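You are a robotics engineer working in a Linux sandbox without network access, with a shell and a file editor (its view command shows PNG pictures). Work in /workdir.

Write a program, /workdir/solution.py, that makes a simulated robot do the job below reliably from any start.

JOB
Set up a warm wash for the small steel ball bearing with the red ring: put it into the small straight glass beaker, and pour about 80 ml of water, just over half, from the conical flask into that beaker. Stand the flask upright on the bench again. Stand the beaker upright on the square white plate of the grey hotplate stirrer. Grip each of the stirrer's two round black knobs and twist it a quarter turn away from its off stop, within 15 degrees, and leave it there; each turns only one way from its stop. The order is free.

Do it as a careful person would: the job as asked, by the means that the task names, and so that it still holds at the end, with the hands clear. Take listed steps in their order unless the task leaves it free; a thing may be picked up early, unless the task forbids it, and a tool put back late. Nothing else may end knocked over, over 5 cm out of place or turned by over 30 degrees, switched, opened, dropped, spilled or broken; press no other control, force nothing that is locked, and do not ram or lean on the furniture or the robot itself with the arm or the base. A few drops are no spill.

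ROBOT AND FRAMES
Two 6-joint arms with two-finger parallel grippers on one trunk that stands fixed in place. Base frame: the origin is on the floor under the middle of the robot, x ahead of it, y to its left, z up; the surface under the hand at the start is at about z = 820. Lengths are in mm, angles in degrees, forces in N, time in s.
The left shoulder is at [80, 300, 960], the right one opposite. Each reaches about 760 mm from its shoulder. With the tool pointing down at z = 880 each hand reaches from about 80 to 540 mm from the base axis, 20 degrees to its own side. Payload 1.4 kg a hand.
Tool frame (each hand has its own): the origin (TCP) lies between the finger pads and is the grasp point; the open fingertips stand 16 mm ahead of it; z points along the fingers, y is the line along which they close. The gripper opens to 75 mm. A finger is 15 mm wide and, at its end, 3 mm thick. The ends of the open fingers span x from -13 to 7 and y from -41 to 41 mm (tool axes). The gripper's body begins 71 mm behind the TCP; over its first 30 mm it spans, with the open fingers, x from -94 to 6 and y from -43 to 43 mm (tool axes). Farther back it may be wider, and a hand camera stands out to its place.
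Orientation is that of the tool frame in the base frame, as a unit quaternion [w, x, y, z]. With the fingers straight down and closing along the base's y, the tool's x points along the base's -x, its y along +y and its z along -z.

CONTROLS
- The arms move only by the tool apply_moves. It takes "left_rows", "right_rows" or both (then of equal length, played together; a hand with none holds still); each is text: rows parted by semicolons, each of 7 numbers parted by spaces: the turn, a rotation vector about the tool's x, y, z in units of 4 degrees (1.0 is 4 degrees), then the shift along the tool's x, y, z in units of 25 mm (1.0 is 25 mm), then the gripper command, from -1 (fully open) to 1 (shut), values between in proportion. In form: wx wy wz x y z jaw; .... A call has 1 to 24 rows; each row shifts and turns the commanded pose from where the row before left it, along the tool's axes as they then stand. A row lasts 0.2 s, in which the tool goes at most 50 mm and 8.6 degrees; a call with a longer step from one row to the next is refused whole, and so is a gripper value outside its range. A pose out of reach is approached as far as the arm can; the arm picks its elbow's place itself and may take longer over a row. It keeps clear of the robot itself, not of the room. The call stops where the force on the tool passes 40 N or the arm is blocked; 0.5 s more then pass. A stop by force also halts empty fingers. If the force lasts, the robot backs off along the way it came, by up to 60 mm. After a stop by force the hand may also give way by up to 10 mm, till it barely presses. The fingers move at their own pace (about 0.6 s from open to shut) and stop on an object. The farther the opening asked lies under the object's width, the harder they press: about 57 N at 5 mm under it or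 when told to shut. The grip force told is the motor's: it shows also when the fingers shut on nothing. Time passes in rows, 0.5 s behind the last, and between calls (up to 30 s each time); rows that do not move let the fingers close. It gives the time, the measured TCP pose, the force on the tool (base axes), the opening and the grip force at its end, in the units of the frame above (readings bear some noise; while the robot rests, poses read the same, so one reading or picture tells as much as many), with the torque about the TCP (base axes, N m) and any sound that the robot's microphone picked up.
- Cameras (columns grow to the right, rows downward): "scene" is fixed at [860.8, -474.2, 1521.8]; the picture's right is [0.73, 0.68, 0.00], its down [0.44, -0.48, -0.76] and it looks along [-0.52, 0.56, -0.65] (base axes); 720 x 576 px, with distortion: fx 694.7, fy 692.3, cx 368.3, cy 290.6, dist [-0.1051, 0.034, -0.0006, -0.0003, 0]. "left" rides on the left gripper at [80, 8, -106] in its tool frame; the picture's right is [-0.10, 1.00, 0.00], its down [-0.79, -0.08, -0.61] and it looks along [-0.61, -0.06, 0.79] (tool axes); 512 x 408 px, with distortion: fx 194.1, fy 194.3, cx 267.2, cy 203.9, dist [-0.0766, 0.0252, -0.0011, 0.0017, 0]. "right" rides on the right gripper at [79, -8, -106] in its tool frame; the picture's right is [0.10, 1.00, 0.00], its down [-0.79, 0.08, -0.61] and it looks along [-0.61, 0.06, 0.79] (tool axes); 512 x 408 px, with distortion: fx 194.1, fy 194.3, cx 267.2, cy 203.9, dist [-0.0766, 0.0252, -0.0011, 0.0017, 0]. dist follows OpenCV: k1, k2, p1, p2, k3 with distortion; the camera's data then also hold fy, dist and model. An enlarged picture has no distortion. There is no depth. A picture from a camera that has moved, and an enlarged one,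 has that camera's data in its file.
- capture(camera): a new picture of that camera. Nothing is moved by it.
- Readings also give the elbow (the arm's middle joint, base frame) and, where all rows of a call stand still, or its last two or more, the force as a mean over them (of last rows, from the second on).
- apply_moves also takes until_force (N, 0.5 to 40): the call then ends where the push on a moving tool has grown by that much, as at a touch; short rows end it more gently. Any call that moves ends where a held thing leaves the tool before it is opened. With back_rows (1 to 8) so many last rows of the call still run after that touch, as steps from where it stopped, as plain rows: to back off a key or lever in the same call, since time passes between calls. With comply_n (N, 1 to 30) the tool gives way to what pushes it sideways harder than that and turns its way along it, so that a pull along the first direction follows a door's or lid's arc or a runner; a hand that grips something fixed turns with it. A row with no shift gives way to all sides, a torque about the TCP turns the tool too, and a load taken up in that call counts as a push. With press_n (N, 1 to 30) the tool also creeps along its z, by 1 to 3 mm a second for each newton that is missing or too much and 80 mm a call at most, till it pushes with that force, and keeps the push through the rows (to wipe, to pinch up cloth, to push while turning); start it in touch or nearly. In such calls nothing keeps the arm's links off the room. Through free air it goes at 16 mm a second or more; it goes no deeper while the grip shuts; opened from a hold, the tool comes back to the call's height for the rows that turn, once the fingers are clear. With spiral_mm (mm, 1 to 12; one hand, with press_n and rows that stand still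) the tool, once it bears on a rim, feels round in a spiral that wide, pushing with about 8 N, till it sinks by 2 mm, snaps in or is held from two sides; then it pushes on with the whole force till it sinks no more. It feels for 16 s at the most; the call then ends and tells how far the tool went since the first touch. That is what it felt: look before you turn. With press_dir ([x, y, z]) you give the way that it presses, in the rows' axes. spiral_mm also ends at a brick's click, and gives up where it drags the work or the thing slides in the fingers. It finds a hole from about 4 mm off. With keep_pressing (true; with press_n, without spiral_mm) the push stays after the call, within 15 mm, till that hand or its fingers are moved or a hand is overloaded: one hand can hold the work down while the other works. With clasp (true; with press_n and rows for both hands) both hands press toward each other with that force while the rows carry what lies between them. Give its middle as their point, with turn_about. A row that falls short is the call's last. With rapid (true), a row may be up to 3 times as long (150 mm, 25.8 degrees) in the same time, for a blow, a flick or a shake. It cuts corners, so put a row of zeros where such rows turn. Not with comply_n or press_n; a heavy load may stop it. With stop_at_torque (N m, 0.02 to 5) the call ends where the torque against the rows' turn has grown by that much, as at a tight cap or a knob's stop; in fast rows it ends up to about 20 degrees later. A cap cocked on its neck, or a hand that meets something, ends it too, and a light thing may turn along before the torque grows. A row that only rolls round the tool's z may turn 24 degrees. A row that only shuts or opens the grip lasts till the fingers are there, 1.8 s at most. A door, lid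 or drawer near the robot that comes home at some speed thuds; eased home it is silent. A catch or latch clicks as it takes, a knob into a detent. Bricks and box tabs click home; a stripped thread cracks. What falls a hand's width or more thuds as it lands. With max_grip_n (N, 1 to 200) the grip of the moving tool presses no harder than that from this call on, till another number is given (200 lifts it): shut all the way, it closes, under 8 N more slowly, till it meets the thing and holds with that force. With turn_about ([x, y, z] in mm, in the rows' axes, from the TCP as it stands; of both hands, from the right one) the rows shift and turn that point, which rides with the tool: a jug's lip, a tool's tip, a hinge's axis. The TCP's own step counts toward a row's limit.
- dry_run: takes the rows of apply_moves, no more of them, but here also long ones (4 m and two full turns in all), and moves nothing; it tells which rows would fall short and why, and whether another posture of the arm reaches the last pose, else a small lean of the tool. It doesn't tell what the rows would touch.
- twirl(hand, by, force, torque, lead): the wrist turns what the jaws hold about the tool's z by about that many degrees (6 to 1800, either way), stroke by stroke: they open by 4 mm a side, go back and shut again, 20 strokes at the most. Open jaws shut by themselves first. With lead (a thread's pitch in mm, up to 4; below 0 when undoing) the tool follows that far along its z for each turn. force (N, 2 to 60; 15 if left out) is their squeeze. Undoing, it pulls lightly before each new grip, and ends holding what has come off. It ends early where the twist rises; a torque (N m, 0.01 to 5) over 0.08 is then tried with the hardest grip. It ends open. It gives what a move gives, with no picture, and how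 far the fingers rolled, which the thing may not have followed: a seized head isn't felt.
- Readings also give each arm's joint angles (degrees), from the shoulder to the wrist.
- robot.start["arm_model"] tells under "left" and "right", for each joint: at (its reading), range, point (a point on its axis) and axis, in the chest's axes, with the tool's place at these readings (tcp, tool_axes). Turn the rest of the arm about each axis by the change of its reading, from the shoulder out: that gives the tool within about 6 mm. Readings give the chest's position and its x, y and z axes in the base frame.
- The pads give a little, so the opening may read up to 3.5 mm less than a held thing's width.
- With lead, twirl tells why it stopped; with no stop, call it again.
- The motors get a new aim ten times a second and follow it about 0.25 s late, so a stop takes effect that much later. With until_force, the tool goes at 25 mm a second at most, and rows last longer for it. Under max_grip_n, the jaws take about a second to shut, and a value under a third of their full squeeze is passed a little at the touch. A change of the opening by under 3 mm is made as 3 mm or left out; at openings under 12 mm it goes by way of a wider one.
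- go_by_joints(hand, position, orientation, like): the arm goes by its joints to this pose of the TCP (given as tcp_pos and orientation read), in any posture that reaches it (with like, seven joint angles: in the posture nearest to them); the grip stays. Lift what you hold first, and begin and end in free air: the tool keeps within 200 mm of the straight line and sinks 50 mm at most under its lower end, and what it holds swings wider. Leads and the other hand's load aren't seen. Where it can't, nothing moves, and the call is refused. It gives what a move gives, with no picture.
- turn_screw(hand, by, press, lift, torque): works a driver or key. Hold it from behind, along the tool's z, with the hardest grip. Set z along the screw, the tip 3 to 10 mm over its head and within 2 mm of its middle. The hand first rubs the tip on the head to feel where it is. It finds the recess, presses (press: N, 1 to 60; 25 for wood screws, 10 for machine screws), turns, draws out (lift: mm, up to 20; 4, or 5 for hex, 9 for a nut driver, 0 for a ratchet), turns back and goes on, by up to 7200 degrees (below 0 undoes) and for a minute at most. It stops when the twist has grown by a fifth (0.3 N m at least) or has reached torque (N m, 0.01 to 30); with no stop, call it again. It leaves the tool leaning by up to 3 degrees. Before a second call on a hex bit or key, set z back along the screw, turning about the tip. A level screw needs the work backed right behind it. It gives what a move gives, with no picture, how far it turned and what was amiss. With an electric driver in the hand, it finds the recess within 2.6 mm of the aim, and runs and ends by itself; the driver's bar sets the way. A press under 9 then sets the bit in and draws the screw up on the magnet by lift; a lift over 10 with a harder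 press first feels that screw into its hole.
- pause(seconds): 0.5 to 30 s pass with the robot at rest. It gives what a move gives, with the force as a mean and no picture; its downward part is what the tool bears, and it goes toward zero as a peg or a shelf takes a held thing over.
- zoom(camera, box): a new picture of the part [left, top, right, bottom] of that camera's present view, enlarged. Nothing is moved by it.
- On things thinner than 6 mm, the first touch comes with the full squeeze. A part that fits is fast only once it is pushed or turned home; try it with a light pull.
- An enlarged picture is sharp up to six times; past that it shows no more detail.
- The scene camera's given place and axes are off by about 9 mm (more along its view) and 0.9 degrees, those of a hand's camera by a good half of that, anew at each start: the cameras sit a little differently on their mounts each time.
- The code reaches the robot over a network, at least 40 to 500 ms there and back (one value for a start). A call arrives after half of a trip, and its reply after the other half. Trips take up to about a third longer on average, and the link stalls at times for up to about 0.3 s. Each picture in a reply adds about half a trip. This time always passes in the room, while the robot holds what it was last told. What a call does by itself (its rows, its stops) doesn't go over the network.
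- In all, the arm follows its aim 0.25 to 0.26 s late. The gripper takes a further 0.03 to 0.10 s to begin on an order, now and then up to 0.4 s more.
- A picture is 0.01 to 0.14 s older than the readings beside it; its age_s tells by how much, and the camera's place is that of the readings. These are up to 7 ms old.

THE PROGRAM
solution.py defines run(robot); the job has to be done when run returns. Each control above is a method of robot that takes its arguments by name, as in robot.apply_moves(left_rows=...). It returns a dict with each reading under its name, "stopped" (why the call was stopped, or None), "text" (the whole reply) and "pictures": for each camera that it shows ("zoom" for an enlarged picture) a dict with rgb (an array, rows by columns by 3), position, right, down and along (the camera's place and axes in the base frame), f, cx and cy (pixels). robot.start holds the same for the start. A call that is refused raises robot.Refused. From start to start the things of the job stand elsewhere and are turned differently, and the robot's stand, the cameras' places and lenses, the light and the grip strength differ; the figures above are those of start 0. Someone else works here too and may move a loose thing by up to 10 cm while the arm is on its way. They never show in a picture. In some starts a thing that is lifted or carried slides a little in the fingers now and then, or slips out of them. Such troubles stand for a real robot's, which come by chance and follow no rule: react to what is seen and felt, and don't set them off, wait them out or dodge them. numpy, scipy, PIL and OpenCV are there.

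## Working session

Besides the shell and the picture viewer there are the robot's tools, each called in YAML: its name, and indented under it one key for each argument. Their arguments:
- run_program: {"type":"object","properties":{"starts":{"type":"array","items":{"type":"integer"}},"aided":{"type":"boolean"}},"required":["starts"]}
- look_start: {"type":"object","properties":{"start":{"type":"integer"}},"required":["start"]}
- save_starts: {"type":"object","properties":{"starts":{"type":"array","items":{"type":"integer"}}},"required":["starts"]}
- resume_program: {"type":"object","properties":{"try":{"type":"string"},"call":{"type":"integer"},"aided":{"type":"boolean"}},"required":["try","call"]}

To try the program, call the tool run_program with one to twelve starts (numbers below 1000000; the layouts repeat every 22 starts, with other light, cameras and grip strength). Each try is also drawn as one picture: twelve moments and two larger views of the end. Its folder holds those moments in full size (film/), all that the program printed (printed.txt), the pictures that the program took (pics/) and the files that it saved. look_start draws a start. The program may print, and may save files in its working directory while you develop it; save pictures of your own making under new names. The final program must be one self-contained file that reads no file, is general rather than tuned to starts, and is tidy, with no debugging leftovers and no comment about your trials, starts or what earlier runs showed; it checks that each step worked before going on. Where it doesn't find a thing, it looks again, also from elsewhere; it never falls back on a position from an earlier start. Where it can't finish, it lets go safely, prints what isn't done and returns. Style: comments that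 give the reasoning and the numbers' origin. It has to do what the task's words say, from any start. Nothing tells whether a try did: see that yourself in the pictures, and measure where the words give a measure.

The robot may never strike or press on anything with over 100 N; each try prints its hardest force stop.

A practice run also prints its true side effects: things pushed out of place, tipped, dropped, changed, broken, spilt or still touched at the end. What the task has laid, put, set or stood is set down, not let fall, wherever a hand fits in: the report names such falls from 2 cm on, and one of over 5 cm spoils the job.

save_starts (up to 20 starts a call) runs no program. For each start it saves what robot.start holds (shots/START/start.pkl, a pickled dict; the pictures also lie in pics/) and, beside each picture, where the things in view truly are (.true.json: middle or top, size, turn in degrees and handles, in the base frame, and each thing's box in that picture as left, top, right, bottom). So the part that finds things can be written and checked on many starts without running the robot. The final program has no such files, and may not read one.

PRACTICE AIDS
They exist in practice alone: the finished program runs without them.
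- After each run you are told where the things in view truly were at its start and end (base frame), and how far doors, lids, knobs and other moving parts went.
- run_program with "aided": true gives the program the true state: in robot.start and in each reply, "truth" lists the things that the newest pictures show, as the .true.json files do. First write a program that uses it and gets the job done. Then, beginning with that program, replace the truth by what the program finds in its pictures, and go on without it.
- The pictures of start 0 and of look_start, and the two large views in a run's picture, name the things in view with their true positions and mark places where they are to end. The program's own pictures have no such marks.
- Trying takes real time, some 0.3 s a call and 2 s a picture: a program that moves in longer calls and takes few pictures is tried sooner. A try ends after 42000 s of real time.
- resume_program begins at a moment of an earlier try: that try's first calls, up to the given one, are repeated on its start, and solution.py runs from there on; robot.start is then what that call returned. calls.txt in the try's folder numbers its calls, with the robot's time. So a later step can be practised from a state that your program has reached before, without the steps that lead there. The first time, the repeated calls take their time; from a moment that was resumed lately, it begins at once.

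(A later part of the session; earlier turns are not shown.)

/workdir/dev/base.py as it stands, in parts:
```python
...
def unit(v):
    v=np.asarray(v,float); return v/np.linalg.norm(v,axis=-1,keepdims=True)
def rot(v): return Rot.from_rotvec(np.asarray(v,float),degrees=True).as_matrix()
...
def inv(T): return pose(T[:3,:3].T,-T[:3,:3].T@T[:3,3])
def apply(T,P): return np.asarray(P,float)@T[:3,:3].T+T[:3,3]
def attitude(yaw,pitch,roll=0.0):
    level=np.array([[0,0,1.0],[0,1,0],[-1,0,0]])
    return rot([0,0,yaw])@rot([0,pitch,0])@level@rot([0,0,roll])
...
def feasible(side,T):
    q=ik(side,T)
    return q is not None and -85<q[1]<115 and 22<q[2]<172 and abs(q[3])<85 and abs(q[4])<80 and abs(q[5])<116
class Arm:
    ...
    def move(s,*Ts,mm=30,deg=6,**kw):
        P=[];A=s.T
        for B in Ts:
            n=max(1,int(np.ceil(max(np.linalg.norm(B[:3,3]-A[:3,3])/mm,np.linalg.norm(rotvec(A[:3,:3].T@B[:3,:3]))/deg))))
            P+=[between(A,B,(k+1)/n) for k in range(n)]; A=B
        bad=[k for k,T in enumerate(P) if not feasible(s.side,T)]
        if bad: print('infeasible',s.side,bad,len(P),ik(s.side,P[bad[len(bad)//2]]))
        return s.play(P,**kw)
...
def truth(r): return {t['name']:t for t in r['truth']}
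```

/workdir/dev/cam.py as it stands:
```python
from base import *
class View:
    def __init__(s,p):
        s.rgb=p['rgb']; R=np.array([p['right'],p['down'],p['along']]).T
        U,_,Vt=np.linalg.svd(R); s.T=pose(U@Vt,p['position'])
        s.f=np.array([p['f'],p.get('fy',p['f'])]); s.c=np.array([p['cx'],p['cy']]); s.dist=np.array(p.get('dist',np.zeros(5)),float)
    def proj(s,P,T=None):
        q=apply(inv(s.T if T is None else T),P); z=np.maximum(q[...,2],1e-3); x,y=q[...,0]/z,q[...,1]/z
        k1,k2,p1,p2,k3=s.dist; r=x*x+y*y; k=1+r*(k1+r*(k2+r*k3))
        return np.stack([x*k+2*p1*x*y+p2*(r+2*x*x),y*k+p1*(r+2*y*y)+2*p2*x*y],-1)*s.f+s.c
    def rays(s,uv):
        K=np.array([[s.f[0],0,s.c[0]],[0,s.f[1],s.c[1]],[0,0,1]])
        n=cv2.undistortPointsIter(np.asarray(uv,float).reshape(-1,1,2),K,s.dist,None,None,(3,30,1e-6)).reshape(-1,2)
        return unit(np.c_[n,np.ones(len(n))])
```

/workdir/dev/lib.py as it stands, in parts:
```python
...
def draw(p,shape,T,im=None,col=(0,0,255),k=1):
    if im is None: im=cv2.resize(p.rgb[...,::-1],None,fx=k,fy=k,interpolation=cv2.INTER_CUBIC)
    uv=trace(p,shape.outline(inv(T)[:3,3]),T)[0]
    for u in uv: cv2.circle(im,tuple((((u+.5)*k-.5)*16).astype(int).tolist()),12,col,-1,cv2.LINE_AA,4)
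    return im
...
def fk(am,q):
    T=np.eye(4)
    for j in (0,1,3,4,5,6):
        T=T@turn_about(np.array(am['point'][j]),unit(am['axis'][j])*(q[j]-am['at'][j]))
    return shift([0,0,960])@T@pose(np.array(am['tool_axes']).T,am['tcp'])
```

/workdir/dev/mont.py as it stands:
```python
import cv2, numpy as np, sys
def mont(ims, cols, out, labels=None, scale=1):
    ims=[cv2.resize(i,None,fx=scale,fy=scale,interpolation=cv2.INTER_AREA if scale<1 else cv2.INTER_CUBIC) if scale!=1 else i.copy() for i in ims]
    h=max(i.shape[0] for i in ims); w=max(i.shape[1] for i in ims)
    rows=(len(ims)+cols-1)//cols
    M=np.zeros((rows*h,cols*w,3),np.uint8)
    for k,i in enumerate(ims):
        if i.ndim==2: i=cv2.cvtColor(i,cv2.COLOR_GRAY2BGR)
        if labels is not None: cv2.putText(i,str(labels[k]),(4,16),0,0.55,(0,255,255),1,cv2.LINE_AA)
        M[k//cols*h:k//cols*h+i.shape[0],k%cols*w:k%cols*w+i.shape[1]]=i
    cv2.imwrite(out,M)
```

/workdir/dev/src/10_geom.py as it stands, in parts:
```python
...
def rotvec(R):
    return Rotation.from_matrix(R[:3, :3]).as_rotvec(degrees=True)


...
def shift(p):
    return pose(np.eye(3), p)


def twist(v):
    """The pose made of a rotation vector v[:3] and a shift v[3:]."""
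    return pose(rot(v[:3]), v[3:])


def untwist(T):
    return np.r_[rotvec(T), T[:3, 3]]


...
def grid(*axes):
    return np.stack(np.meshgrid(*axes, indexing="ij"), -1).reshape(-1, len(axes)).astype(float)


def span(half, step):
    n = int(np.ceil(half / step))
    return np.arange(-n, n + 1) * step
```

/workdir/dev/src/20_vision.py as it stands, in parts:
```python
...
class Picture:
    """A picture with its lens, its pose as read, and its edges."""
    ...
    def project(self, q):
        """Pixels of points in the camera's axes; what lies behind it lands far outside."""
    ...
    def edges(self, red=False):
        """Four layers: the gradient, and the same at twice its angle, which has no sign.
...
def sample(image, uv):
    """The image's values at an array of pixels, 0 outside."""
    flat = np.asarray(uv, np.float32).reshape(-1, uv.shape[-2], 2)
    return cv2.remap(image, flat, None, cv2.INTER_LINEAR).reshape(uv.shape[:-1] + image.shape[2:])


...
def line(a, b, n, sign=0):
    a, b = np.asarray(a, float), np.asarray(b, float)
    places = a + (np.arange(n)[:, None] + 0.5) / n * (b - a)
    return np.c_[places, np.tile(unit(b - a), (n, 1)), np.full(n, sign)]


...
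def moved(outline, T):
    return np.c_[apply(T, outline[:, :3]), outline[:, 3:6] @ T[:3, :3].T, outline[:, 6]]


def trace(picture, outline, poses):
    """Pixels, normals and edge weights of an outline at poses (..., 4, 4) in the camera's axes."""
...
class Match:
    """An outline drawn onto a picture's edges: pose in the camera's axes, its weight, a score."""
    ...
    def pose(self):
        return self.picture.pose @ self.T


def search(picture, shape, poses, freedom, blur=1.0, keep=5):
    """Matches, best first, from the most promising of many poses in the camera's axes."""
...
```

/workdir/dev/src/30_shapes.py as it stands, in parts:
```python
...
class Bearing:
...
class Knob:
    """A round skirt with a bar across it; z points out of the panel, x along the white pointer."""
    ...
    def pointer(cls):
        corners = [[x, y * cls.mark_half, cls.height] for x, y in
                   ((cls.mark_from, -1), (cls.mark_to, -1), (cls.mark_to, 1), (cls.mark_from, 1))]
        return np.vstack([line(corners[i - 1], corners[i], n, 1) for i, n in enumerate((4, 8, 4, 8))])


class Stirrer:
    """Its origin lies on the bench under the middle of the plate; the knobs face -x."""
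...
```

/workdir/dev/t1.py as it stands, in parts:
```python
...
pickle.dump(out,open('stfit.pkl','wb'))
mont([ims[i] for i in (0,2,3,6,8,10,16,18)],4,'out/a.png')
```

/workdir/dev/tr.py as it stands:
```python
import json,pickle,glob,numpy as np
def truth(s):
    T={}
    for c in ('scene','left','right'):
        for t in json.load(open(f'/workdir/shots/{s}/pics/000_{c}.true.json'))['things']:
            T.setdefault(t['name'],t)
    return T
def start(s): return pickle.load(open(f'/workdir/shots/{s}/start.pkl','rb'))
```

```bash
cd /workdir/dev; cat > t4.py <<'E'
from lib import *
import time
NM={Bearing:'bearing',Beaker:'water beaker',Flask:'conical flask',Jug:'measuring jug'}
out={}
for s in range(40):
    T=tr.truth(s); p=Picture(tr.start(s)['pictures']['scene']); t=time.time(); o=f'{s:2d}'; out[s]={}
    for sh in (Stirrer,Bearing,Beaker,Flask,Jug):
        G=grid(np.arange(300,860,4.),np.arange(-600,700,4.),[820]) 
        P=np.tile(np.eye(4),(len(G),1,1)); P[:,:3,3]=G
        ms=search(p,sh,inv(p.pose)@P,[.5,.5,5,20,20,3],blur=1.2,keep=6); m=ms[0]
        c=np.array(T['plate']['top'] if sh is Stirrer else T[NM[sh]]['centre'])
        other=[x.score for x in ms if norm(x.pose[:2,3]-m.pose[:2,3])>25]
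        e=m.pose[:2,3]-c[:2]
        o+=f' | {e[0]:4.0f},{e[1]:4.0f} {m.score:.2f} {max(other+[0]):.2f}'; out[s][sh.name]=m.T
    print(o,round(time.time()-t,1),flush=True)
pickle.dump(out,open('scenefit.pkl','wb'))
E
python3 t4.py
```

```text
 0 |  -97, 509 0.92 0.79 |   23, -20 0.90 0.12 |   19, -21 0.48 0.39 |   15, -10 0.49 0.34 |   35, -33 0.38 0.36 1.9
 1 |   -1, -16 0.98 0.70 |    1,  -2 0.99 0.14 |    2,   2 0.50 0.44 |   -2,  -5 0.47 0.36 |  316,-522 0.33 0.33 1.8
 2 |   20,  17 0.99 0.72 |   19,  15 0.99 0.14 |   17,  15 0.48 0.46 |   19,   9 0.66 0.44 |   32,  25 0.43 0.37 1.7
 3 |    3,   6 1.00 0.72 |    0,   8 0.99 0.15 |    2,   6 0.49 0.37 |    4,   6 0.60 0.06 |   19,  15 0.54 0.00 1.8
 4 |   11,  -0 1.00 0.77 |    9,   2 0.82 0.14 |    6,   4 0.45 0.41 |   14,   5 0.57 0.36 | -183,-1069 0.33 0.33 1.9
 5 |   -2,  10 1.00 0.79 |   -3,  23 1.00 0.16 |   80, 136 0.42 0.39 |   -5,  27 0.54 0.42 |  135,-428 0.37 0.31 1.8
 6 |   -1,  11 1.00 0.77 |   -1,  15 1.00 0.15 |   -2,  14 0.47 0.41 |   -0,  15 0.55 0.33 |   18,  15 0.61 0.41 1.8
 7 |    5,  11 0.99 0.77 |    4,  12 0.94 0.15 |    9,  14 0.58 0.41 |    2,   8 0.67 0.40 |   26,  15 0.60 0.42 1.8
 8 |   -9,  10 1.00 0.70 |  -15,   9 1.00 0.16 |   26,-534 0.53 0.52 |   -7,  -3 0.70 0.46 |   -3,  22 0.59 0.40 1.9
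 9 |    4, -13 1.00 0.74 |    7,  -7 1.00 0.13 |    6,  -6 0.62 0.46 |   10,  -6 0.58 0.33 |   18,  -8 0.57 0.35 1.7
10 |   -8, -24 1.00 0.78 |  -17, -30 0.98 0.17 |  -17, -24 0.40 0.36 |  -12, -31 0.53 0.29 |   -1, -15 0.65 0.00 1.5
11 |    6,  -6 0.99 0.71 |    8,   1 0.97 0.13 |    7,   1 0.44 0.40 |   12,   5 0.43 0.38 | -215,-873 0.32 0.31 1.7
12 |    0,   5 1.00 0.79 |  -10,   1 0.99 0.14 |  -14,   6 0.56 0.39 |   -1,  -0 0.57 0.34 |    2,  14 0.54 0.32 1.8
13 |  -79,  19 0.74 0.58 |  -27,  15 0.99 0.14 |  -28,  13 0.60 0.42 |  -31,  23 0.73 0.46 |  -90,-728 0.39 0.29 1.9
14 |  -46,  22 0.79 0.60 |    2,  20 1.00 0.14 |   -1,  18 0.57 0.36 |    2,  27 0.55 0.33 | -241,-197 0.38 0.33 1.8
15 |   20,   3 0.99 0.75 |   16,   4 1.00 0.15 |   14,  10 0.62 0.39 |   18,   5 0.51 0.44 |    0,-435 0.36 0.31 1.8
16 |  -27,  19 0.72 0.69 |   17,   9 1.00 0.13 |   16,  10 0.64 0.37 |   23,  18 0.54 0.39 |  270,-987 0.34 0.33 1.7
17 |  -13,  -0 1.00 0.75 |  -12,   8 1.00 0.14 |   -7,   9 0.47 0.42 |  -12,   8 0.60 0.39 |   19,-441 0.35 0.34 1.8
18 |    2,  -6 1.00 0.75 |   -3,  -8 0.51 0.10 |   -6,  -8 0.58 0.44 |    2, -13 0.60 0.39 |   17,  -8 0.59 0.37 1.8
19 |   -8,   9 1.00 0.77 |   -5,  14 1.00 0.14 |   -9,  13 0.63 0.36 |   -1,  17 0.61 0.40 |    7,  13 0.51 0.30 1.8
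20 |   -9, -21 0.99 0.76 |   -8,  -9 0.59 0.11 |   -9,  -6 0.53 0.39 |   -8,  -8 0.66 0.46 |  317,-467 0.37 0.33 1.8
21 |    6, -19 1.00 0.77 |    5, -15 0.99 0.14 |    6, -17 0.63 0.38 |    7, -18 0.62 0.37 |   20, -14 0.78 0.00 1.7
22 |   42,  17 0.75 0.72 |   14,   6 0.61 0.15 |   13,   7 0.65 0.46 |   21,  13 0.59 0.42 |  266,-963 0.33 0.32 1.7
23 |   18, -10 1.00 0.75 |   18,  -2 1.00 0.14 |   16,  -1 0.46 0.38 |   18,  -0 0.61 0.38 |  150,-446 0.36 0.32 1.8
24 |  -13,  20 0.99 0.94 |  -11,   8 0.92 0.16 |  -11,  10 0.58 0.46 |  -10,  11 0.54 0.39 |  131,  93 0.31 0.30 1.7
25 |    4, -14 0.75 0.59 |   -2,  -7 1.00 0.14 |    3, -10 0.71 0.45 |   -3, -10 0.61 0.39 | -173,-672 0.39 0.37 1.8
26 |   -8,  31 0.98 0.84 |  -11,  30 0.92 0.13 |   -7,  28 0.50 0.42 |  -15,  20 0.65 0.45 |    8,  32 0.47 0.34 1.7
27 |    6, -19 1.00 0.77 |    3, -10 1.00 0.14 |    5,  -3 0.62 0.33 |    0, -10 0.66 0.00 |  -95,-912 0.37 0.35 1.7
28 |   13,   9 1.00 0.77 |   10,   9 0.99 0.13 |    9,   9 0.42 0.37 |   10,   3 0.65 0.00 |   23,  16 0.48 0.37 1.7
29 |    8,   6 1.00 0.80 |   13,  -2 0.94 0.14 |   17,  -3 0.54 0.48 |   12,   1 0.62 0.36 |   29,  -7 0.53 0.37 1.6
30 |   -6,  27 1.00 0.75 |  -12,  32 0.84 0.13 |  -11,  33 0.56 0.47 |   -9,  20 0.57 0.37 |    9,  48 0.51 0.00 1.7
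31 |   13,   3 1.00 0.76 |   16,   6 1.00 0.14 |   15,   5 0.58 0.47 |   20,  10 0.60 0.05 |   27,   5 0.60 0.37 1.9
32 |    8,  16 1.00 0.78 |   10,  19 1.00 0.15 |    6,  16 0.60 0.41 |   14,  20 0.56 0.40 |   17,  19 0.72 0.36 1.9
33 |   10,  15 0.99 0.73 |    6,  17 0.99 0.14 |   21, 245 0.45 0.39 |    4,  14 0.64 0.38 |   34,  19 0.49 0.34 1.8
34 |   -6,  -7 1.00 0.74 |   -5,  -8 0.63 0.13 |   -7,  -6 0.51 0.38 |   -1,  -2 0.53 0.38 |    7,  -8 0.53 0.00 1.8
35 |   18,  21 0.98 0.76 |   19,  33 0.88 0.13 | -219,-450 0.54 0.44 |  -66, 779 0.51 0.50 |   28,  21 0.74 0.00 1.8
36 |    5,  -6 0.75 0.63 |    3,  -7 0.98 0.28 |    1,  -7 0.62 0.49 |    2, -11 0.47 0.39 |   22,  -6 0.53 0.38 1.8
37 |   18,   5 1.00 0.73 |   19,  14 0.79 0.14 |   15,  13 0.44 0.43 |   19,  18 0.54 0.40 |   32,   6 0.47 0.35 1.8
38 |    8,   1 0.99 0.76 |    5,   7 1.00 0.14 |    3,  10 0.65 0.45 |    8,   9 0.48 0.45 |  257,-972 0.34 0.34 1.8
39 |    8, -21 0.97 0.69 |    5, -18 0.97 0.13 |    8, -11 0.60 0.32 |    7, -16 0.65 0.48 |  246,-923 0.34 0.33 1.8
```

```bash
cd /workdir/dev && cat > e4.py <<'E'
def run(robot):
    L,R=Arm(robot,'left'),Arm(robot,'right'); T=truth(robot.start); P=np.array(T['plate']['top']); log=[]
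    def shot(a,box,tag):
        z=robot.zoom(camera=a.side,box=box)['pictures']['zoom'] if box else robot.capture(camera=a.side)['pictures'][a.side]
        log.append(dict(side=a.side,T=a.T,q=a.q,pic=z,tag=tag,w=a.width))
    for a in (L,R):
        shot(a,[187,140,347,268],'fing'); sg=1 if a is L else -1
        a.move(pose(attitude(0,87),a.T[:3,3]+[0,0,110]),pose(attitude(0,60),[270,sg*320,1040]))
    p=robot.capture(camera='scene')['pictures']['scene']; log.append(dict(side='scene',tag='full',pic=p)); v=View(p)
    for n,c,r in [('stirrer',P+[-30,0,-30],150),('beaker',T['water beaker']['centre'],85),('flask',T['conical flask']['centre'],100),('bearing',T['bearing']['centre'],60),('jug',T['measuring jug']['centre'],120)]:
        u=v.proj(c); h=r*v.f[0]/apply(inv(v.T),c)[2]; b=np.r_[u-[1.25*h,h],u+[1.25*h,h]].clip(0,[720,576,720,576]).astype(int).tolist()
        if b[2]-b[0]>30 and b[3]-b[1]>30: log.append(dict(side='scene',tag=n,pic=robot.zoom(camera='scene',box=b)['pictures']['zoom'],box=b))
    for a in (L,R):
        sg=1 if a is L else -1
        K=P+[-85,0,-25]; b=np.degrees(np.arctan2(K[1]-sg*300,K[0]-60))
        for yaw,pitch,roll,dist in [(0,55,0,330),(0,55,60,320),(0,55,-60,320),(-30,50,0,320),(25,50,0,320),(0,38,0,390),(0,65,0,290)]:
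            A=attitude(b+yaw,pitch,roll); G=pose(A,K-A@([80,0,-106]+dist*unit([-.2,0,1])))
            if not feasible(a.side,G): continue
            a.move(G); shot(a,[136,0,396,208],'cal')
        a.move(pose(attitude(0,60),[270,sg*320,1040]))
    pickle.dump((log,T,robot.start['arm_model']),open('log.pkl','wb'))
E
(cat base.py; tail -n +2 cam.py; cat e4.py) > ../solution.py
```

```text
(no output)
```

run_program:
  starts: [0,5,13,16]
  aided: true

```text
start 0: the program ran to its end; ended at 36 s after 26 calls; force stops 0; side effects: none; picture: runs/006_start0/film.png
truly, at the start (base frame, mm): bearing middle [352.0, 119.0, 826.0], turned 116.0 degrees; water beaker middle [487.0, 34.0, 867.0], turned -121.0 degrees; conical flask middle [462.0, -215.0, 892.0], turned -38.0 degrees; wet bench top top [625.0, -150.0, 820.0], turned -90.0 degrees; plate top [711.0, -65.0, 920.0], turned -90.0 degrees; stirrer plate heat dial middle [554.0, -20.0, 870.0], turned to 270.0 degrees (shut 270.0, open 0.0); stirrer plate stir dial middle [554.0, -110.0, 870.0], turned to 0.0 degrees (shut 0.0, open 180.0); measuring jug middle [537.0, 381.0, 892.0], turned 180.0 degrees; ultrasonic bath timer knob middle [731.0, 266.0, 852.0], turned to 0.0 degrees (shut 0.0, open 270.0); stirring rod middle [415.0, 630.0, 823.0], turned -90.0 degrees; stirrer plate middle [695.0, -65.0, 870.0], turned -90.0 degrees; blue wipe middle [548.0, 648.0, 821.0], its own corners [[646.0, 773.0, 821.0], [430.0, 748.0, 821.0], [454.0, 529.0, 821.0], [670.0, 555.0, 821.0]], 100% lying open; ultrasonic bath middle [827.0, 300.0, 910.0], turned -90.0 degrees; bath lid middle [827.0, 300.0, 1016.0], turned -90.0 degrees
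truly, at the end (base frame, mm): bearing middle [352.0, 119.0, 826.0], turned 116.0 degrees; water beaker middle [487.0, 34.0, 867.0], turned -121.0 degrees; conical flask middle [462.0, -215.0, 892.0], turned -38.0 degrees; wet bench top top [625.0, -150.0, 820.0], turned -90.0 degrees; plate top [711.0, -65.0, 920.0], turned -90.0 degrees; stirrer plate heat dial middle [554.0, -20.0, 870.0], turned to 270.0 degrees (shut 270.0, open 0.0); stirrer plate stir dial middle [554.0, -110.0, 870.0], turned to 0.0 degrees (shut 0.0, open 180.0); measuring jug middle [537.0, 381.0, 892.0], turned 180.0 degrees; stirring rod middle [415.0, 630.0, 823.0], turned -90.0 degrees
truly, parts that move: stirrer plate heat dial turns from 270 (shut) to 0 (open) degrees: 270 at the start, 270 to 270 on the way, 270 at the end; stirrer plate stir dial turns from 0 (shut) to 180 (open) degrees: 0 at the start, 0 to 0 on the way, 0 at the end; ultrasonic bath timer knob turns from 0 (shut) to 270 (open) degrees: 0 at the start, 0 to 0 on the way, 0 at the end; ultrasonic bath power button slides from 0 (shut) to 2 (open) mm: -0 at the start, -0 to -0 on the way, -0 at the end

start 5: the program ran to its end; ended at 18 s after 16 calls; force stops 0; side effects: none; picture: runs/006_start5/film.png
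truly, at the start (base frame, mm): bearing middle [489.0, 1.0, 826.0], turned 123.0 degrees; water beaker middle [413.0, 84.0, 867.0], turned 94.0 degrees; conical flask middle [451.0, -122.0, 892.0], turned -29.0 degrees; plate top [761.0, -15.0, 920.0], turned -90.0 degrees; stirrer plate heat dial middle [604.0, 30.0, 870.0], turned to 270.0 degrees (shut 270.0, open 0.0); stirrer plate stir dial middle [604.0, -60.0, 870.0], turned to 0.0 degrees (shut 0.0, open 180.0); measuring jug middle [585.0, 430.0, 892.0], turned 180.0 degrees; sponge middle [495.0, -650.0, 836.0]; ultrasonic bath timer knob middle [781.0, 316.0, 852.0], turned to 0.0 degrees (shut 0.0, open 270.0); stirring rod middle [465.0, 680.0, 823.0], turned -90.0 degrees; ultrasonic bath power button middle [787.0, 255.0, 846.0], slid to -0.0 (shut 0.0, open 2.0)
truly, at the end (base frame, mm): bearing middle [489.0, 1.0, 826.0], turned 123.0 degrees; water beaker middle [413.0, 84.0, 867.0], turned 94.0 degrees; conical flask middle [451.0, -122.0, 892.0], turned -29.0 degrees; plate top [761.0, -15.0, 920.0], turned -90.0 degrees; stirrer plate heat dial middle [604.0, 30.0, 870.0], turned to 270.0 degrees (shut 270.0, open 0.0); stirrer plate stir dial middle [604.0, -60.0, 870.0], turned to 0.0 degrees (shut 0.0, open 180.0); measuring jug middle [585.0, 430.0, 892.0], turned 180.0 degrees; sponge middle [495.0, -650.0, 836.0]
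truly, parts that move: stirrer plate heat dial turns from 270 (shut) to 0 (open) degrees: 270 at the start, 270 to 270 on the way, 270 at the end; stirrer plate stir dial turns from 0 (shut) to 180 (open) degrees: 0 at the start, 0 to 0 on the way, 0 at the end; ultrasonic bath timer knob turns from 0 (shut) to 270 (open) degrees: 0 at the start, 0 to 0 on the way, 0 at the end; ultrasonic bath power button slides from 0 (shut) to 2 (open) mm: -0 at the start, -0 to -0 on the way, -0 at the end

start 13: the program ran to its end; ended at 36 s after 25 calls; force stops 0; side effects: none; picture: runs/006_start13/film.png
truly, at the start (base frame, mm): bearing middle [468.0, -98.0, 826.0], turned 159.0 degrees; water beaker middle [599.0, 56.0, 867.0], turned -127.0 degrees; conical flask middle [553.0, -414.0, 892.0], turned -27.0 degrees; plate top [711.0, -115.0, 920.0], turned -90.0 degrees; stirrer plate heat dial middle [554.0, -70.0, 870.0], turned to 270.0 degrees (shut 270.0, open 0.0); stirrer plate stir dial middle [554.0, -160.0, 870.0], turned to 0.0 degrees (shut 0.0, open 180.0); measuring jug middle [535.0, 330.0, 892.0], turned 180.0 degrees; stirring rod middle [415.0, 580.0, 823.0], turned -90.0 degrees; stirrer plate middle [695.0, -115.0, 870.0], turned -90.0 degrees; blue wipe middle [548.0, 598.0, 821.0], its own corners [[646.0, 723.0, 821.0], [430.0, 698.0, 821.0], [454.0, 479.0, 821.0], [670.0, 505.0, 821.0]], 100% lying open; wet bench isolator middle [307.0, 670.0, 725.0], turned to 90.0 degrees (shut 0.0, open 90.0)
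truly, at the end (base frame, mm): bearing middle [468.0, -98.0, 826.0], turned 159.0 degrees; water beaker middle [599.0, 56.0, 867.0], turned -127.0 degrees; conical flask middle [553.0, -414.0, 892.0], turned -27.0 degrees; plate top [711.0, -115.0, 920.0], turned -90.0 degrees; stirrer plate heat dial middle [554.0, -70.0, 870.0], turned to 270.0 degrees (shut 270.0, open 0.0); stirrer plate stir dial middle [554.0, -160.0, 870.0], turned to 0.0 degrees (shut 0.0, open 180.0); measuring jug middle [535.0, 330.0, 892.0], turned 180.0 degrees; stirring rod middle [415.0, 580.0, 823.0], turned -90.0 degrees; blue wipe middle [548.0, 598.0, 821.0], its own corners [[646.0, 723.0, 821.0], [430.0, 698.0, 821.0], [454.0, 479.0, 821.0], [670.0, 505.0, 821.0]], 100% lying open
truly, parts that move: stirrer plate heat dial turns from 270 (shut) to 0 (open) degrees: 270 at the start, 270 to 270 on the way, 270 at the end; stirrer plate stir dial turns from 0 (shut) to 180 (open) degrees: 0 at the start, 0 to 0 on the way, 0 at the end; wet bench isolator turns from 0 (shut) to 90 (open) degrees: 90 at the start, 90 to 90 on the way, 90 at the end; ultrasonic bath power button slides from 0 (shut) to 2 (open) mm: -0 at the start, -0 to -0 on the way, -0 at the end

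start 16: the program ran to its end; ended at 34 s after 26 calls; force stops 0; side effects: none; picture: runs/006_start16/film.png
truly, at the start (base frame, mm): bearing middle [467.0, 99.0, 826.0], turned 25.0 degrees; water beaker middle [434.0, 247.0, 867.0], turned 58.0 degrees; conical flask middle [411.0, -275.0, 892.0], turned 23.0 degrees; plate top [711.0, -65.0, 920.0], turned -90.0 degrees; stirrer plate heat dial middle [554.0, -20.0, 870.0], turned to 270.0 degrees (shut 270.0, open 0.0); stirrer plate stir dial middle [554.0, -110.0, 870.0], turned to 0.0 degrees (shut 0.0, open 180.0); measuring jug middle [535.0, 380.0, 892.0], turned 180.0 degrees; stirrer plate middle [695.0, -65.0, 870.0], turned -90.0 degrees; stirring rod middle [415.0, 630.0, 823.0], turned -90.0 degrees; funnel middle [855.0, -250.0, 882.0], turned -90.0 degrees; lab bottle middle [875.0, -410.0, 888.0], turned -90.0 degrees; cap middle [875.0, -410.0, 949.0], turned -90.0 degrees; blue wipe middle [548.0, 648.0, 821.0], its own corners [[646.0, 773.0, 821.0], [430.0, 748.0, 821.0], [454.0, 529.0, 821.0], [670.0, 555.0, 821.0]], 100% lying open
truly, at the end (base frame, mm): bearing middle [467.0, 99.0, 826.0], turned 25.0 degrees; water beaker middle [434.0, 247.0, 867.0], turned 58.0 degrees; conical flask middle [411.0, -275.0, 892.0], turned 23.0 degrees; wet bench top top [625.0, -150.0, 820.0], turned -90.0 degrees; plate top [711.0, -65.0, 920.0], turned -90.0 degrees; stirrer plate heat dial middle [554.0, -20.0, 870.0], turned to 270.0 degrees (shut 270.0, open 0.0); stirrer plate stir dial middle [554.0, -110.0, 870.0], turned to 0.0 degrees (shut 0.0, open 180.0); measuring jug middle [535.0, 380.0, 892.0], turned 180.0 degrees; stirring rod middle [415.0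, 630.0, 823.0], turned -90.0 degrees
truly, parts that move: stirrer plate heat dial turns from 270 (shut) to 0 (open) degrees: 270 at the start, 270 to 270 on the way, 270 at the end; stirrer plate stir dial turns from 0 (shut) to 180 (open) degrees: 0 at the start, 0 to 0 on the way, 0 at the end; ultrasonic bath power button slides from 0 (shut) to 2 (open) mm: -0 at the start, -0 to -0 on the way, -0 at the end; ultrasonic bath timer knob turns from 0 (shut) to 270 (open) degrees: 0 at the start, 0 to 0 on the way, 0 at the end
infeasible right [1, 2, 3, 4] 12 None
infeasible right [0] 8 [3.13832310e+00 4.72339925e+01 4.15814499e+01 8.54352980e+01
 9.02003904e-01 5.18373316e-02]
```

```bash
cd /workdir/dev; cat >> lib.py <<'E'
NM={Bearing:'bearing',Beaker:'water beaker',Flask:'conical flask',Jug:'measuring jug'}
def tpose(T,sh):
    if sh is Stirrer: return shift(np.array(T['plate']['top'])-[0,0,100])
    c=T[NM[sh]]['centre']; return shift([c[0],c[1],820])
def misses(p,shape,T,wd):
    R=Match.REACH; o=shape.outline(inv(T)[:3,3]); uv,n,w=trace(p,o,T)
    f=np.maximum(np.einsum('nkc,nc->nk',sample(p.edges(shape.red),uv[:,None]+R[:,None]*n[:,None]),w),0)
    pull=f**3*np.exp(-.5*(R/wd)**2); return o,uv,n,pull@R/(pull.sum(1)+1e-6),np.minimum(pull.max(1),.5)
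def tune2(params,groups,widths):
    """groups: [W (world in camera), [(picture,shape,pose in world)]]"""
    nud=np.array([twist(0.01*e) for e in np.eye(6)])
    for wd in widths:
        H=np.eye(len(params))*1; g=np.zeros(len(params)); st={}; back=[]
        for G in groups:
            Js=[];Ks=[];ms=[];ts=[]
            for p,sh,P in G[1]:
                T=G[0]@P; o,uv,n,miss,tw=misses(p,sh,T,wd); K=np.zeros((len(o),len(params)))
                for k,(c,nm) in enumerate(params):
                    v=getattr(c,nm); setattr(c,nm,v+1e-3); o2=sh.outline(inv(T)[:3,3]); setattr(c,nm,v)
                    K[:,k]=((trace(p,o2,T)[0]-uv)*n).sum(1)/1e-3
                Js.append(np.einsum('jnc,nc->nj',trace(p,o,nud@T)[0]-uv,n)/.01); Ks.append(K); ms.append(miss); ts.append(tw); st.setdefault(sh.name,[]).append([tw.mean()*2,np.sqrt((tw*miss**2).sum()/(tw.sum()+1e-9))])
            J,K,miss,tw=map(np.concatenate,(Js,Ks,ms,ts)); Jw=J*tw[:,None]; A=np.linalg.inv(J.T@Jw+1e-3*np.eye(6)); B=Jw.T@K
            H+=K.T@(K*tw[:,None])-B.T@A@B; g+=K.T@(tw*miss)-B.T@A@(Jw.T@miss); back.append((A@Jw.T@miss,A@B))
        d=np.linalg.solve(H,g)
        for G,(a,b) in zip(groups,back): G[0]=twist(1.3*(a-b@d))@G[0]
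        for (c,nm),x in zip(params,d): setattr(c,nm,getattr(c,nm)+1.3*x)
    print({k:np.mean(v,0).round(2).tolist() for k,v in st.items()}); print(' '.join(f'{c.__name__[:2]}.{nm}={getattr(c,nm):.2f}' for c,nm in params))
E
cat > t5.py <<'E'
from lib import *
class St2(Stirrer):
    hx=89.5; hy=89.5; px=0.; pz=100.
    @classmethod
    def outline(cls,eye):
        c=[[cls.px+a*cls.hx,b*cls.hy,cls.pz] for a,b in ((1,-1),(1,1),(-1,1),(-1,-1))]
        parts=[line(c[i-1],c[i],24,1)[1:-1] for i in range(4)]
        parts += [moved(Knob.pointer(), knob) for knob in cls.knobs if unit(apply(inv(knob), eye))[2] > 0.3]
        return np.vstack(parts)
groups=[]
for s in (0,5,13,16):
    log,T,am=pickle.load(open(f'../runs/006_start{s}/log.pkl','rb')); P={l['tag']:Picture(l['pic']) for l in log if l['side']=='scene'}
    its=[];ms=[]
    for sh in (Stirrer,Bearing,Beaker,Flask):
        p=P[sh.name]; G=grid(span(36,1.5),span(36,1.5),span(12,6)); Q=np.tile(tpose(T,sh),(len(G),1,1)); Q[:,:3,3]+=G
        m=search(p,sh,inv(p.pose)@Q,[1,1,2,20,20,10],blur=2)[0]; ms.append(m); its.append((p,St2 if sh is Stirrer else sh,tpose(T,sh)))
    W=inv(p.pose)
    x=least_squares(lambda x:np.concatenate([x/[.5,.5,.5,5,5,8]]+[np.linalg.cholesky(m.weight+1e-6*np.eye(6)).T@untwist(inv(m.T)@twist(x)@W@i[2])*.1 for m,i in zip(ms,its)]),np.zeros(6)).x
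    print(s,x,[round(m.score,2) for m in ms]); groups.append([twist(x)@W,its])
Bearing.r0,Bearing.r1=Bearing.seal
Bearing.outline=classmethod(lambda cls,eye:np.vstack([arc(cls.r0, 11.5, 30, -1), arc(cls.r1, 11.5, 40, 1)]))
PR=[(St2,n) for n in 'hx hy px pz'.split()]+[(Bearing,'r0'),(Bearing,'r1')]+[(Beaker,n) for n in 'rim rim_z wall foot foot_z'.split()]+[(Flask,n) for n in 'rim rim_z neck shoulder belly foot'.split()]
tune2(PR,groups,[6]*6+[4]*4+[2.5]*4+[1.5]*6)
ims=[]
for G in groups:
    for p,sh,P in G[1][2:]:
        u=p.project(apply(G[0]@P,[0,0,sh.height/2])).astype(int); ims.append(draw(p,sh,G[0]@P)[:,max(0,u[0]-190):u[0]+190])
mont(ims,4,'out/a.png')
E
python3 t5.py
```

```text
0 [ -0.92   2.63  -0.7  -42.95   9.61  39.21] [np.float64(0.78), np.float64(0.98), np.float64(0.63), np.float64(0.71)]
5 [-0.56  0.45  1.18 -1.64  6.79 -9.85] [np.float64(0.99), np.float64(0.98), np.float64(0.72), np.float64(0.73)]
13 [-0.03  1.48 -0.89  1.95 10.33  5.32] [np.float64(0.58), np.float64(0.99), np.float64(0.69), np.float64(0.7)]
16 [-0.13 -2.4   1.75 34.51 18.05 29.07] [np.float64(0.71), np.float64(0.99), np.float64(0.68), np.float64(0.72)]
{'stirrer': [0.88, 0.26], 'bearing': [0.96, 0.23], 'beaker': [0.37, 0.72], 'flask': [0.48, 0.62]}
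St.hx=88.12 St.hy=88.74 St.px=0.81 St.pz=97.62 Be.r0=12.61 Be.r1=17.69 Be.rim=34.73 Be.rim_z=93.46 Be.wall=33.71 Be.foot=33.01 Be.foot_z=-1.52 Fl.rim=16.33 Fl.rim_z=141.59 Fl.neck=15.39 Fl.shoulder=106.07 Fl.belly=40.53 Fl.foot=41.31
```

View /workdir/dev/out/a.png

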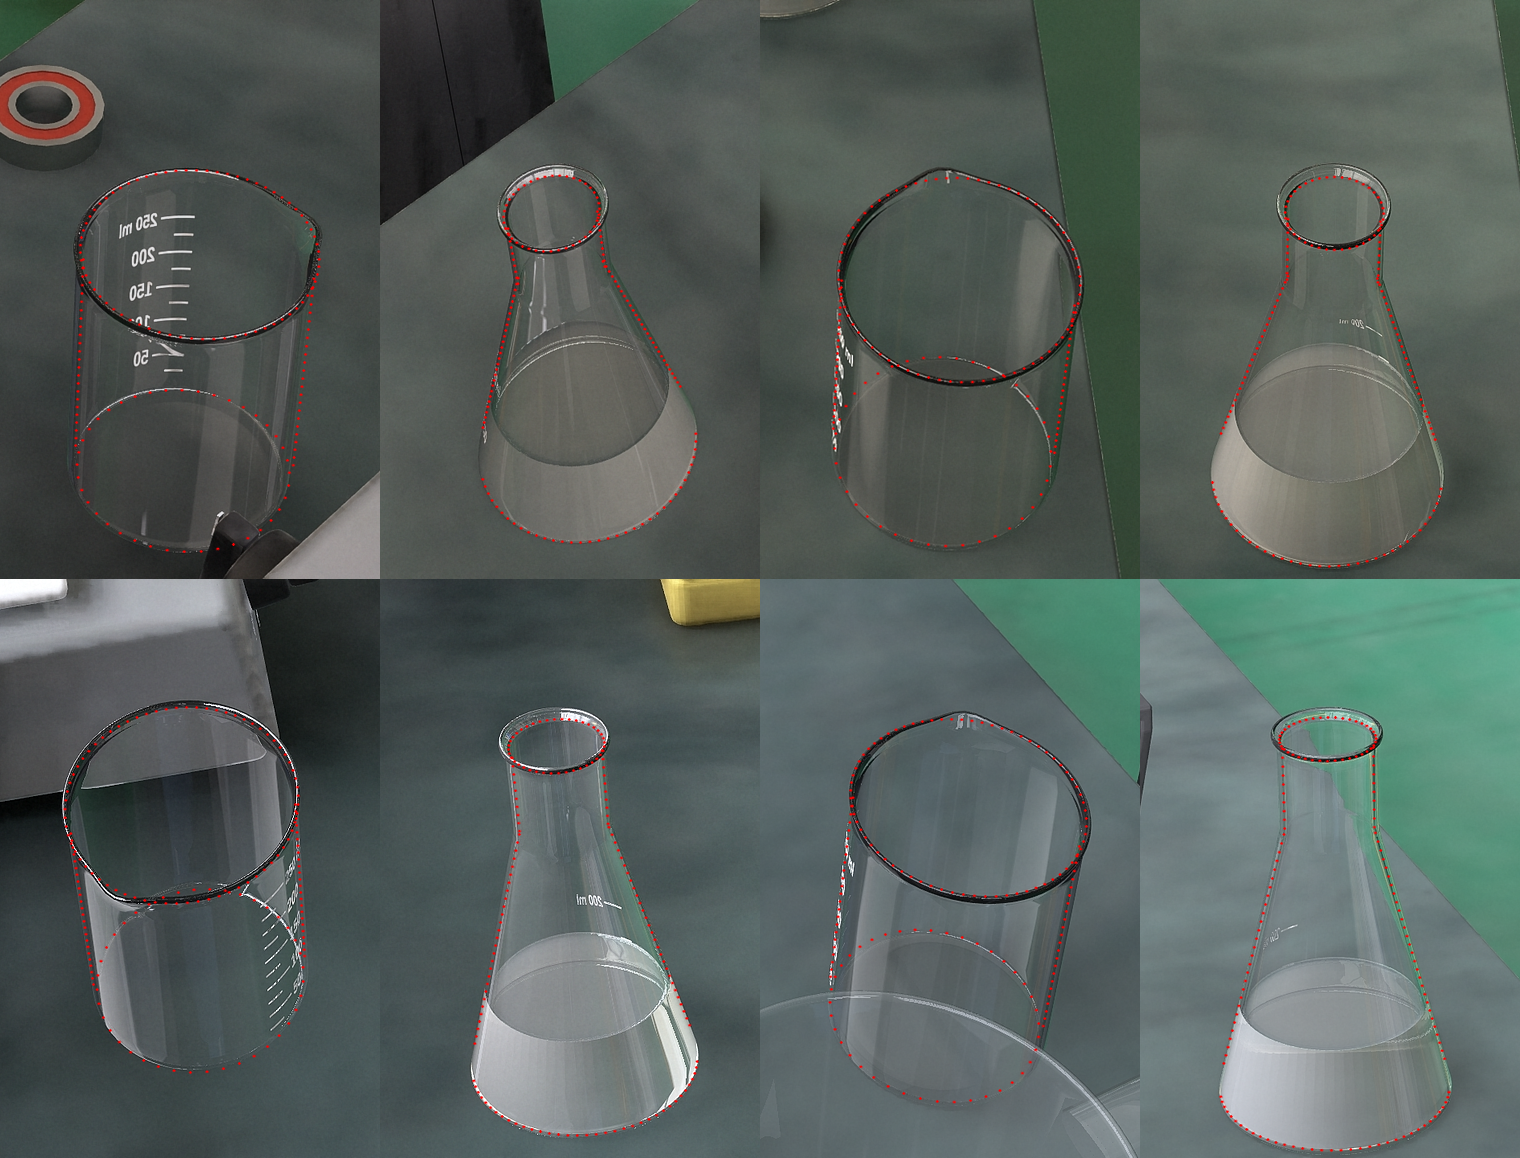

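```bash
cd /workdir/dev; cat >> t5.py <<'E'
class KK:
    @classmethod
    def outline(c,eye): return np.vstack([moved(np.vstack([arc(17,0,24),line([-17,0,22],[17,0,22],5)]),k) for k in Stirrer.knobs])
ims=[]
for G in groups:
    p,sh,P=G[1][0]; im=draw(p,sh,G[0]@P); ims.append(draw(p,KK,G[0]@P,im,(0,255,0)))
mont(ims,2,'out/a.png')
E
python3 t5.py >/dev/null
```

```text
(no output)
```

View /workdir/dev/out/a.png

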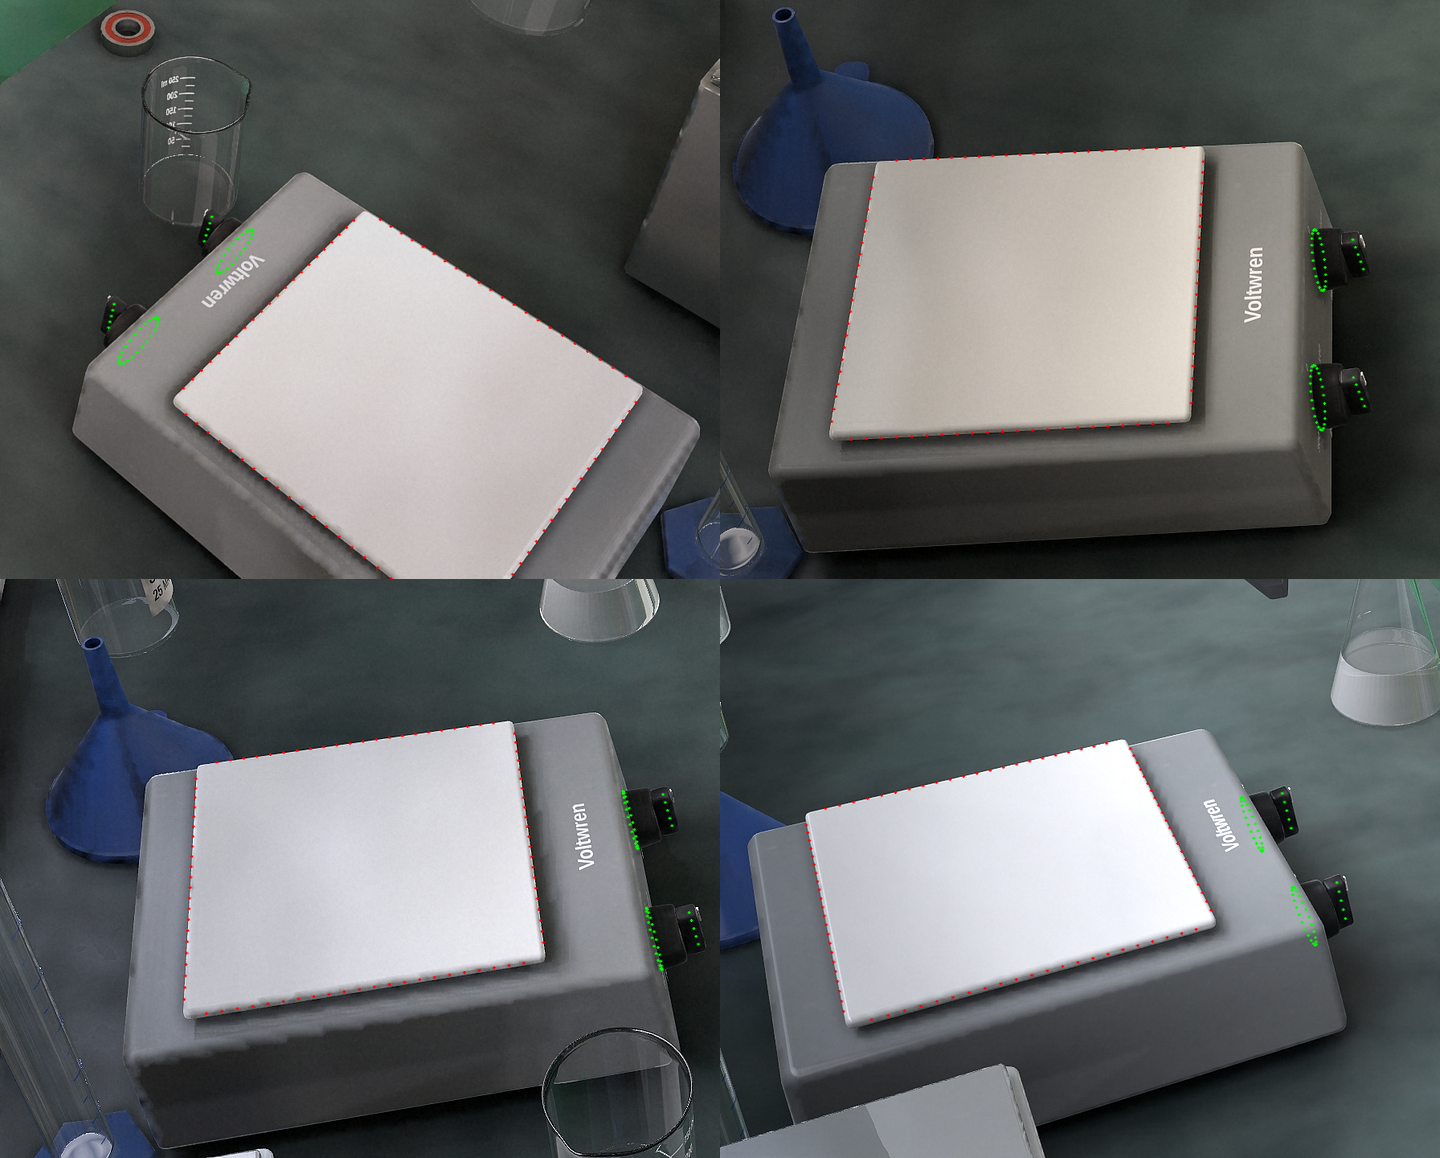

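```bash
cd /workdir/dev; cat >> lib.py <<'E'
def rays(p,uv):
    K=np.array([[p.f[0],0,p.centre[0]],[0,p.f[1],p.centre[1]],[0,0,1]])
    n=cv2.undistortPointsIter(np.asarray(uv,float).reshape(-1,1,2),K,p.dist,None,None,(3,30,1e-6)).reshape(-1,2)
    return unit(np.c_[n,np.ones(len(n))])
def manhattan(pics,R):
    N=[];L=[]
    for p in pics:
        s=cv2.createLineSegmentDetector().detect(p.grey.astype(np.uint8))[0].reshape(-1,4); l=norm(s[:,:2]-s[:,2:],axis=1); s=s[l>18]; l=l[l>18]
        a,b=rays(p,s[:,:2]),rays(p,s[:,2:]); m=(a+b); m=m[:,:2]/m[:,2:]
        k=~((m[:,1]>-0.2)&(abs(m[:,0])<0.36+np.minimum(0.45,(m[:,1]+0.2))))
        N.append(unit(np.cross(a,b))[k]); L.append(l[k])
    N=np.vstack(N);L=np.concatenate(L)
    for w in (3,2,1.5,1,.7,.5,.4,.4,.4):
        n=N@R.T; ax=abs(n).argmin(1); e=np.degrees(n[np.arange(len(n)),ax]); J=np.cross(n,np.eye(3)[ax]); wt=np.minimum(L,120)**2*np.exp(-.5*(e/w)**2)*(np.sort(abs(n),1)[:,1]>0.05)/50**2/.3**2
        H=J.T@(J*wt[:,None])+np.eye(3)*.1; R=rot(-np.linalg.solve(H,J.T@(wt*e)))@R
    return R,H
E
cat > t6.py <<'E'
from lib import *
log,T,am=pickle.load(open('../runs/004_start8/log.pkl','rb')); log=log[1:]
C=pickle.load(open('cal8.pkl','rb')); D=C['left']+C['right']
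for l,d in zip(log,D):
    R0=inv(d['M'])[:3,:3]; R,H=manhattan([Picture(l['pic'])],R0); R2,_=manhattan([Picture(l['zoom'])],R); d['R'],d['H']=manhattan([Picture(l['pic']),Picture(l['zoom'])],R)
    print(rotvec(R@R0.T),rotvec(R2@R.T),np.sqrt(np.diag(np.linalg.inv(H))))
for side,D in C.items():
  am=D[0]['am']
  def res(x):
    r=[x/np.r_[[3]*6,[3]*3]]; E=[]
    for d in D:
        q=np.array(d['q']); Cm=fk(am,q+np.insert(x[:6],2,0))@inv(fk(am,q))@d['cam']; e=rotvec(d['R']@(Cm[:3,:3]@rot(x[6:9])).T); E.append(e); r.append(e/.2)
    res.E=np.array(E); return np.concatenate(r)
  x=least_squares(res,np.zeros(9)).x; print(side,x); res(x); print(res.E.T)
pickle.dump(C,open('cal8.pkl','wb'))
E
python3 t6.py
```

```text
[-0.13 -0.4  -0.04] [ 0.02  0.32 -0.11] [0.06 0.19 0.07]
[ 0.05 -0.29  0.03] [0.08 0.23 0.02] [0.06 0.09 0.17]
[-0.3  -0.26 -0.43] [ 0.11 -0.08  0.16] [0.07 0.09 0.24]
[-0.35 -0.19 -0.21] [ 0.16  0.21 -0.04] [0.06 0.07 0.07]
[-0.26 -0.03 -0.21] [ 0.18 -0.13  0.13] [0.05 0.08 0.07]
[ 0.14 -0.59 -0.04] [ 0.02  0.26 -0.02] [0.05 0.1  0.11]
[ 0.32  0.01 -0.06] [-0.11  0.2   0.03] [0.06 0.07 0.08]
[0.11 0.05 0.27] [-0.12  1.13 -0.18] [0.07 0.38 0.1 ]
[ 0.03 -0.12  0.2 ] [ 0.06  0.02 -0.29] [0.06 0.06 0.11]
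[-0.16 -0.44 -0.05] [ 0.05 -0.35 -0.21] [0.07 0.08 0.33]
[ 0.1  -0.23 -0.12] [ 0.05 -0.11  0.07] [0.07 0.08 0.1 ]
[ 0.08 -0.05 -0.02] [-0.15 -0.09 -0.18] [0.05 0.09 0.13]
[-0.04 -0.33 -0.06] [ 0.01 -0.15 -0.14] [0.04 0.08 0.08]
[ 0.82 -0.16  0.29] [-0.09  0.35 -0.22] [0.07 0.07 0.09]
[0.2  0.47 0.21] [-0.05 -0.52 -0.27] [0.05 0.08 0.07]
[-0.21 -0.3  -0.08] [0.03 0.03 0.04] [0.07 0.09 0.19]
[-0.26  0.01  0.03] [ 0.07 -0.27 -0.1 ] [0.06 0.06 0.07]
[ 0.04 -0.17 -0.13] [ 0.02 -0.11 -0.06] [0.06 0.13 0.08]
[ 0.17 -0.19  0.12] [-0.58 -5.28 -0.87] [0.07 0.07 0.11]
[-0.05 -0.33 -0.11] [-0.04 -0.1   0.13] [0.05 0.06 0.1 ]
left [-0.03 -1.83 -1.83 -1.83  0.86 -0.48 -0.35 -0.77  0.26]
[[-0.1   0.04  0.08 -0.1  -0.14 -0.11  0.1  -0.02  0.06  0.15]
 [-0.04  0.04 -0.1  -0.16 -0.01 -0.29  0.07  0.34  0.15 -0.16]
 [ 0.25  0.14 -0.31  0.26 -0.   -0.25  0.24 -0.07  0.09 -0.37]]
right [ 0.51 -0.2  -0.2  -0.2   2.37 -1.47 -0.53  0.91 -1.22]
[[-0.04 -0.02 -0.23  0.47 -0.01  0.3  -0.15  0.15  0.02 -0.31]
 [-0.16  0.06 -0.19  0.07  0.11 -0.17 -0.22 -0.05  0.03 -0.27]
 [-0.28 -0.02  0.11  0.15 -0.01  0.19 -0.2   0.48 -0.37 -0.05]]
```

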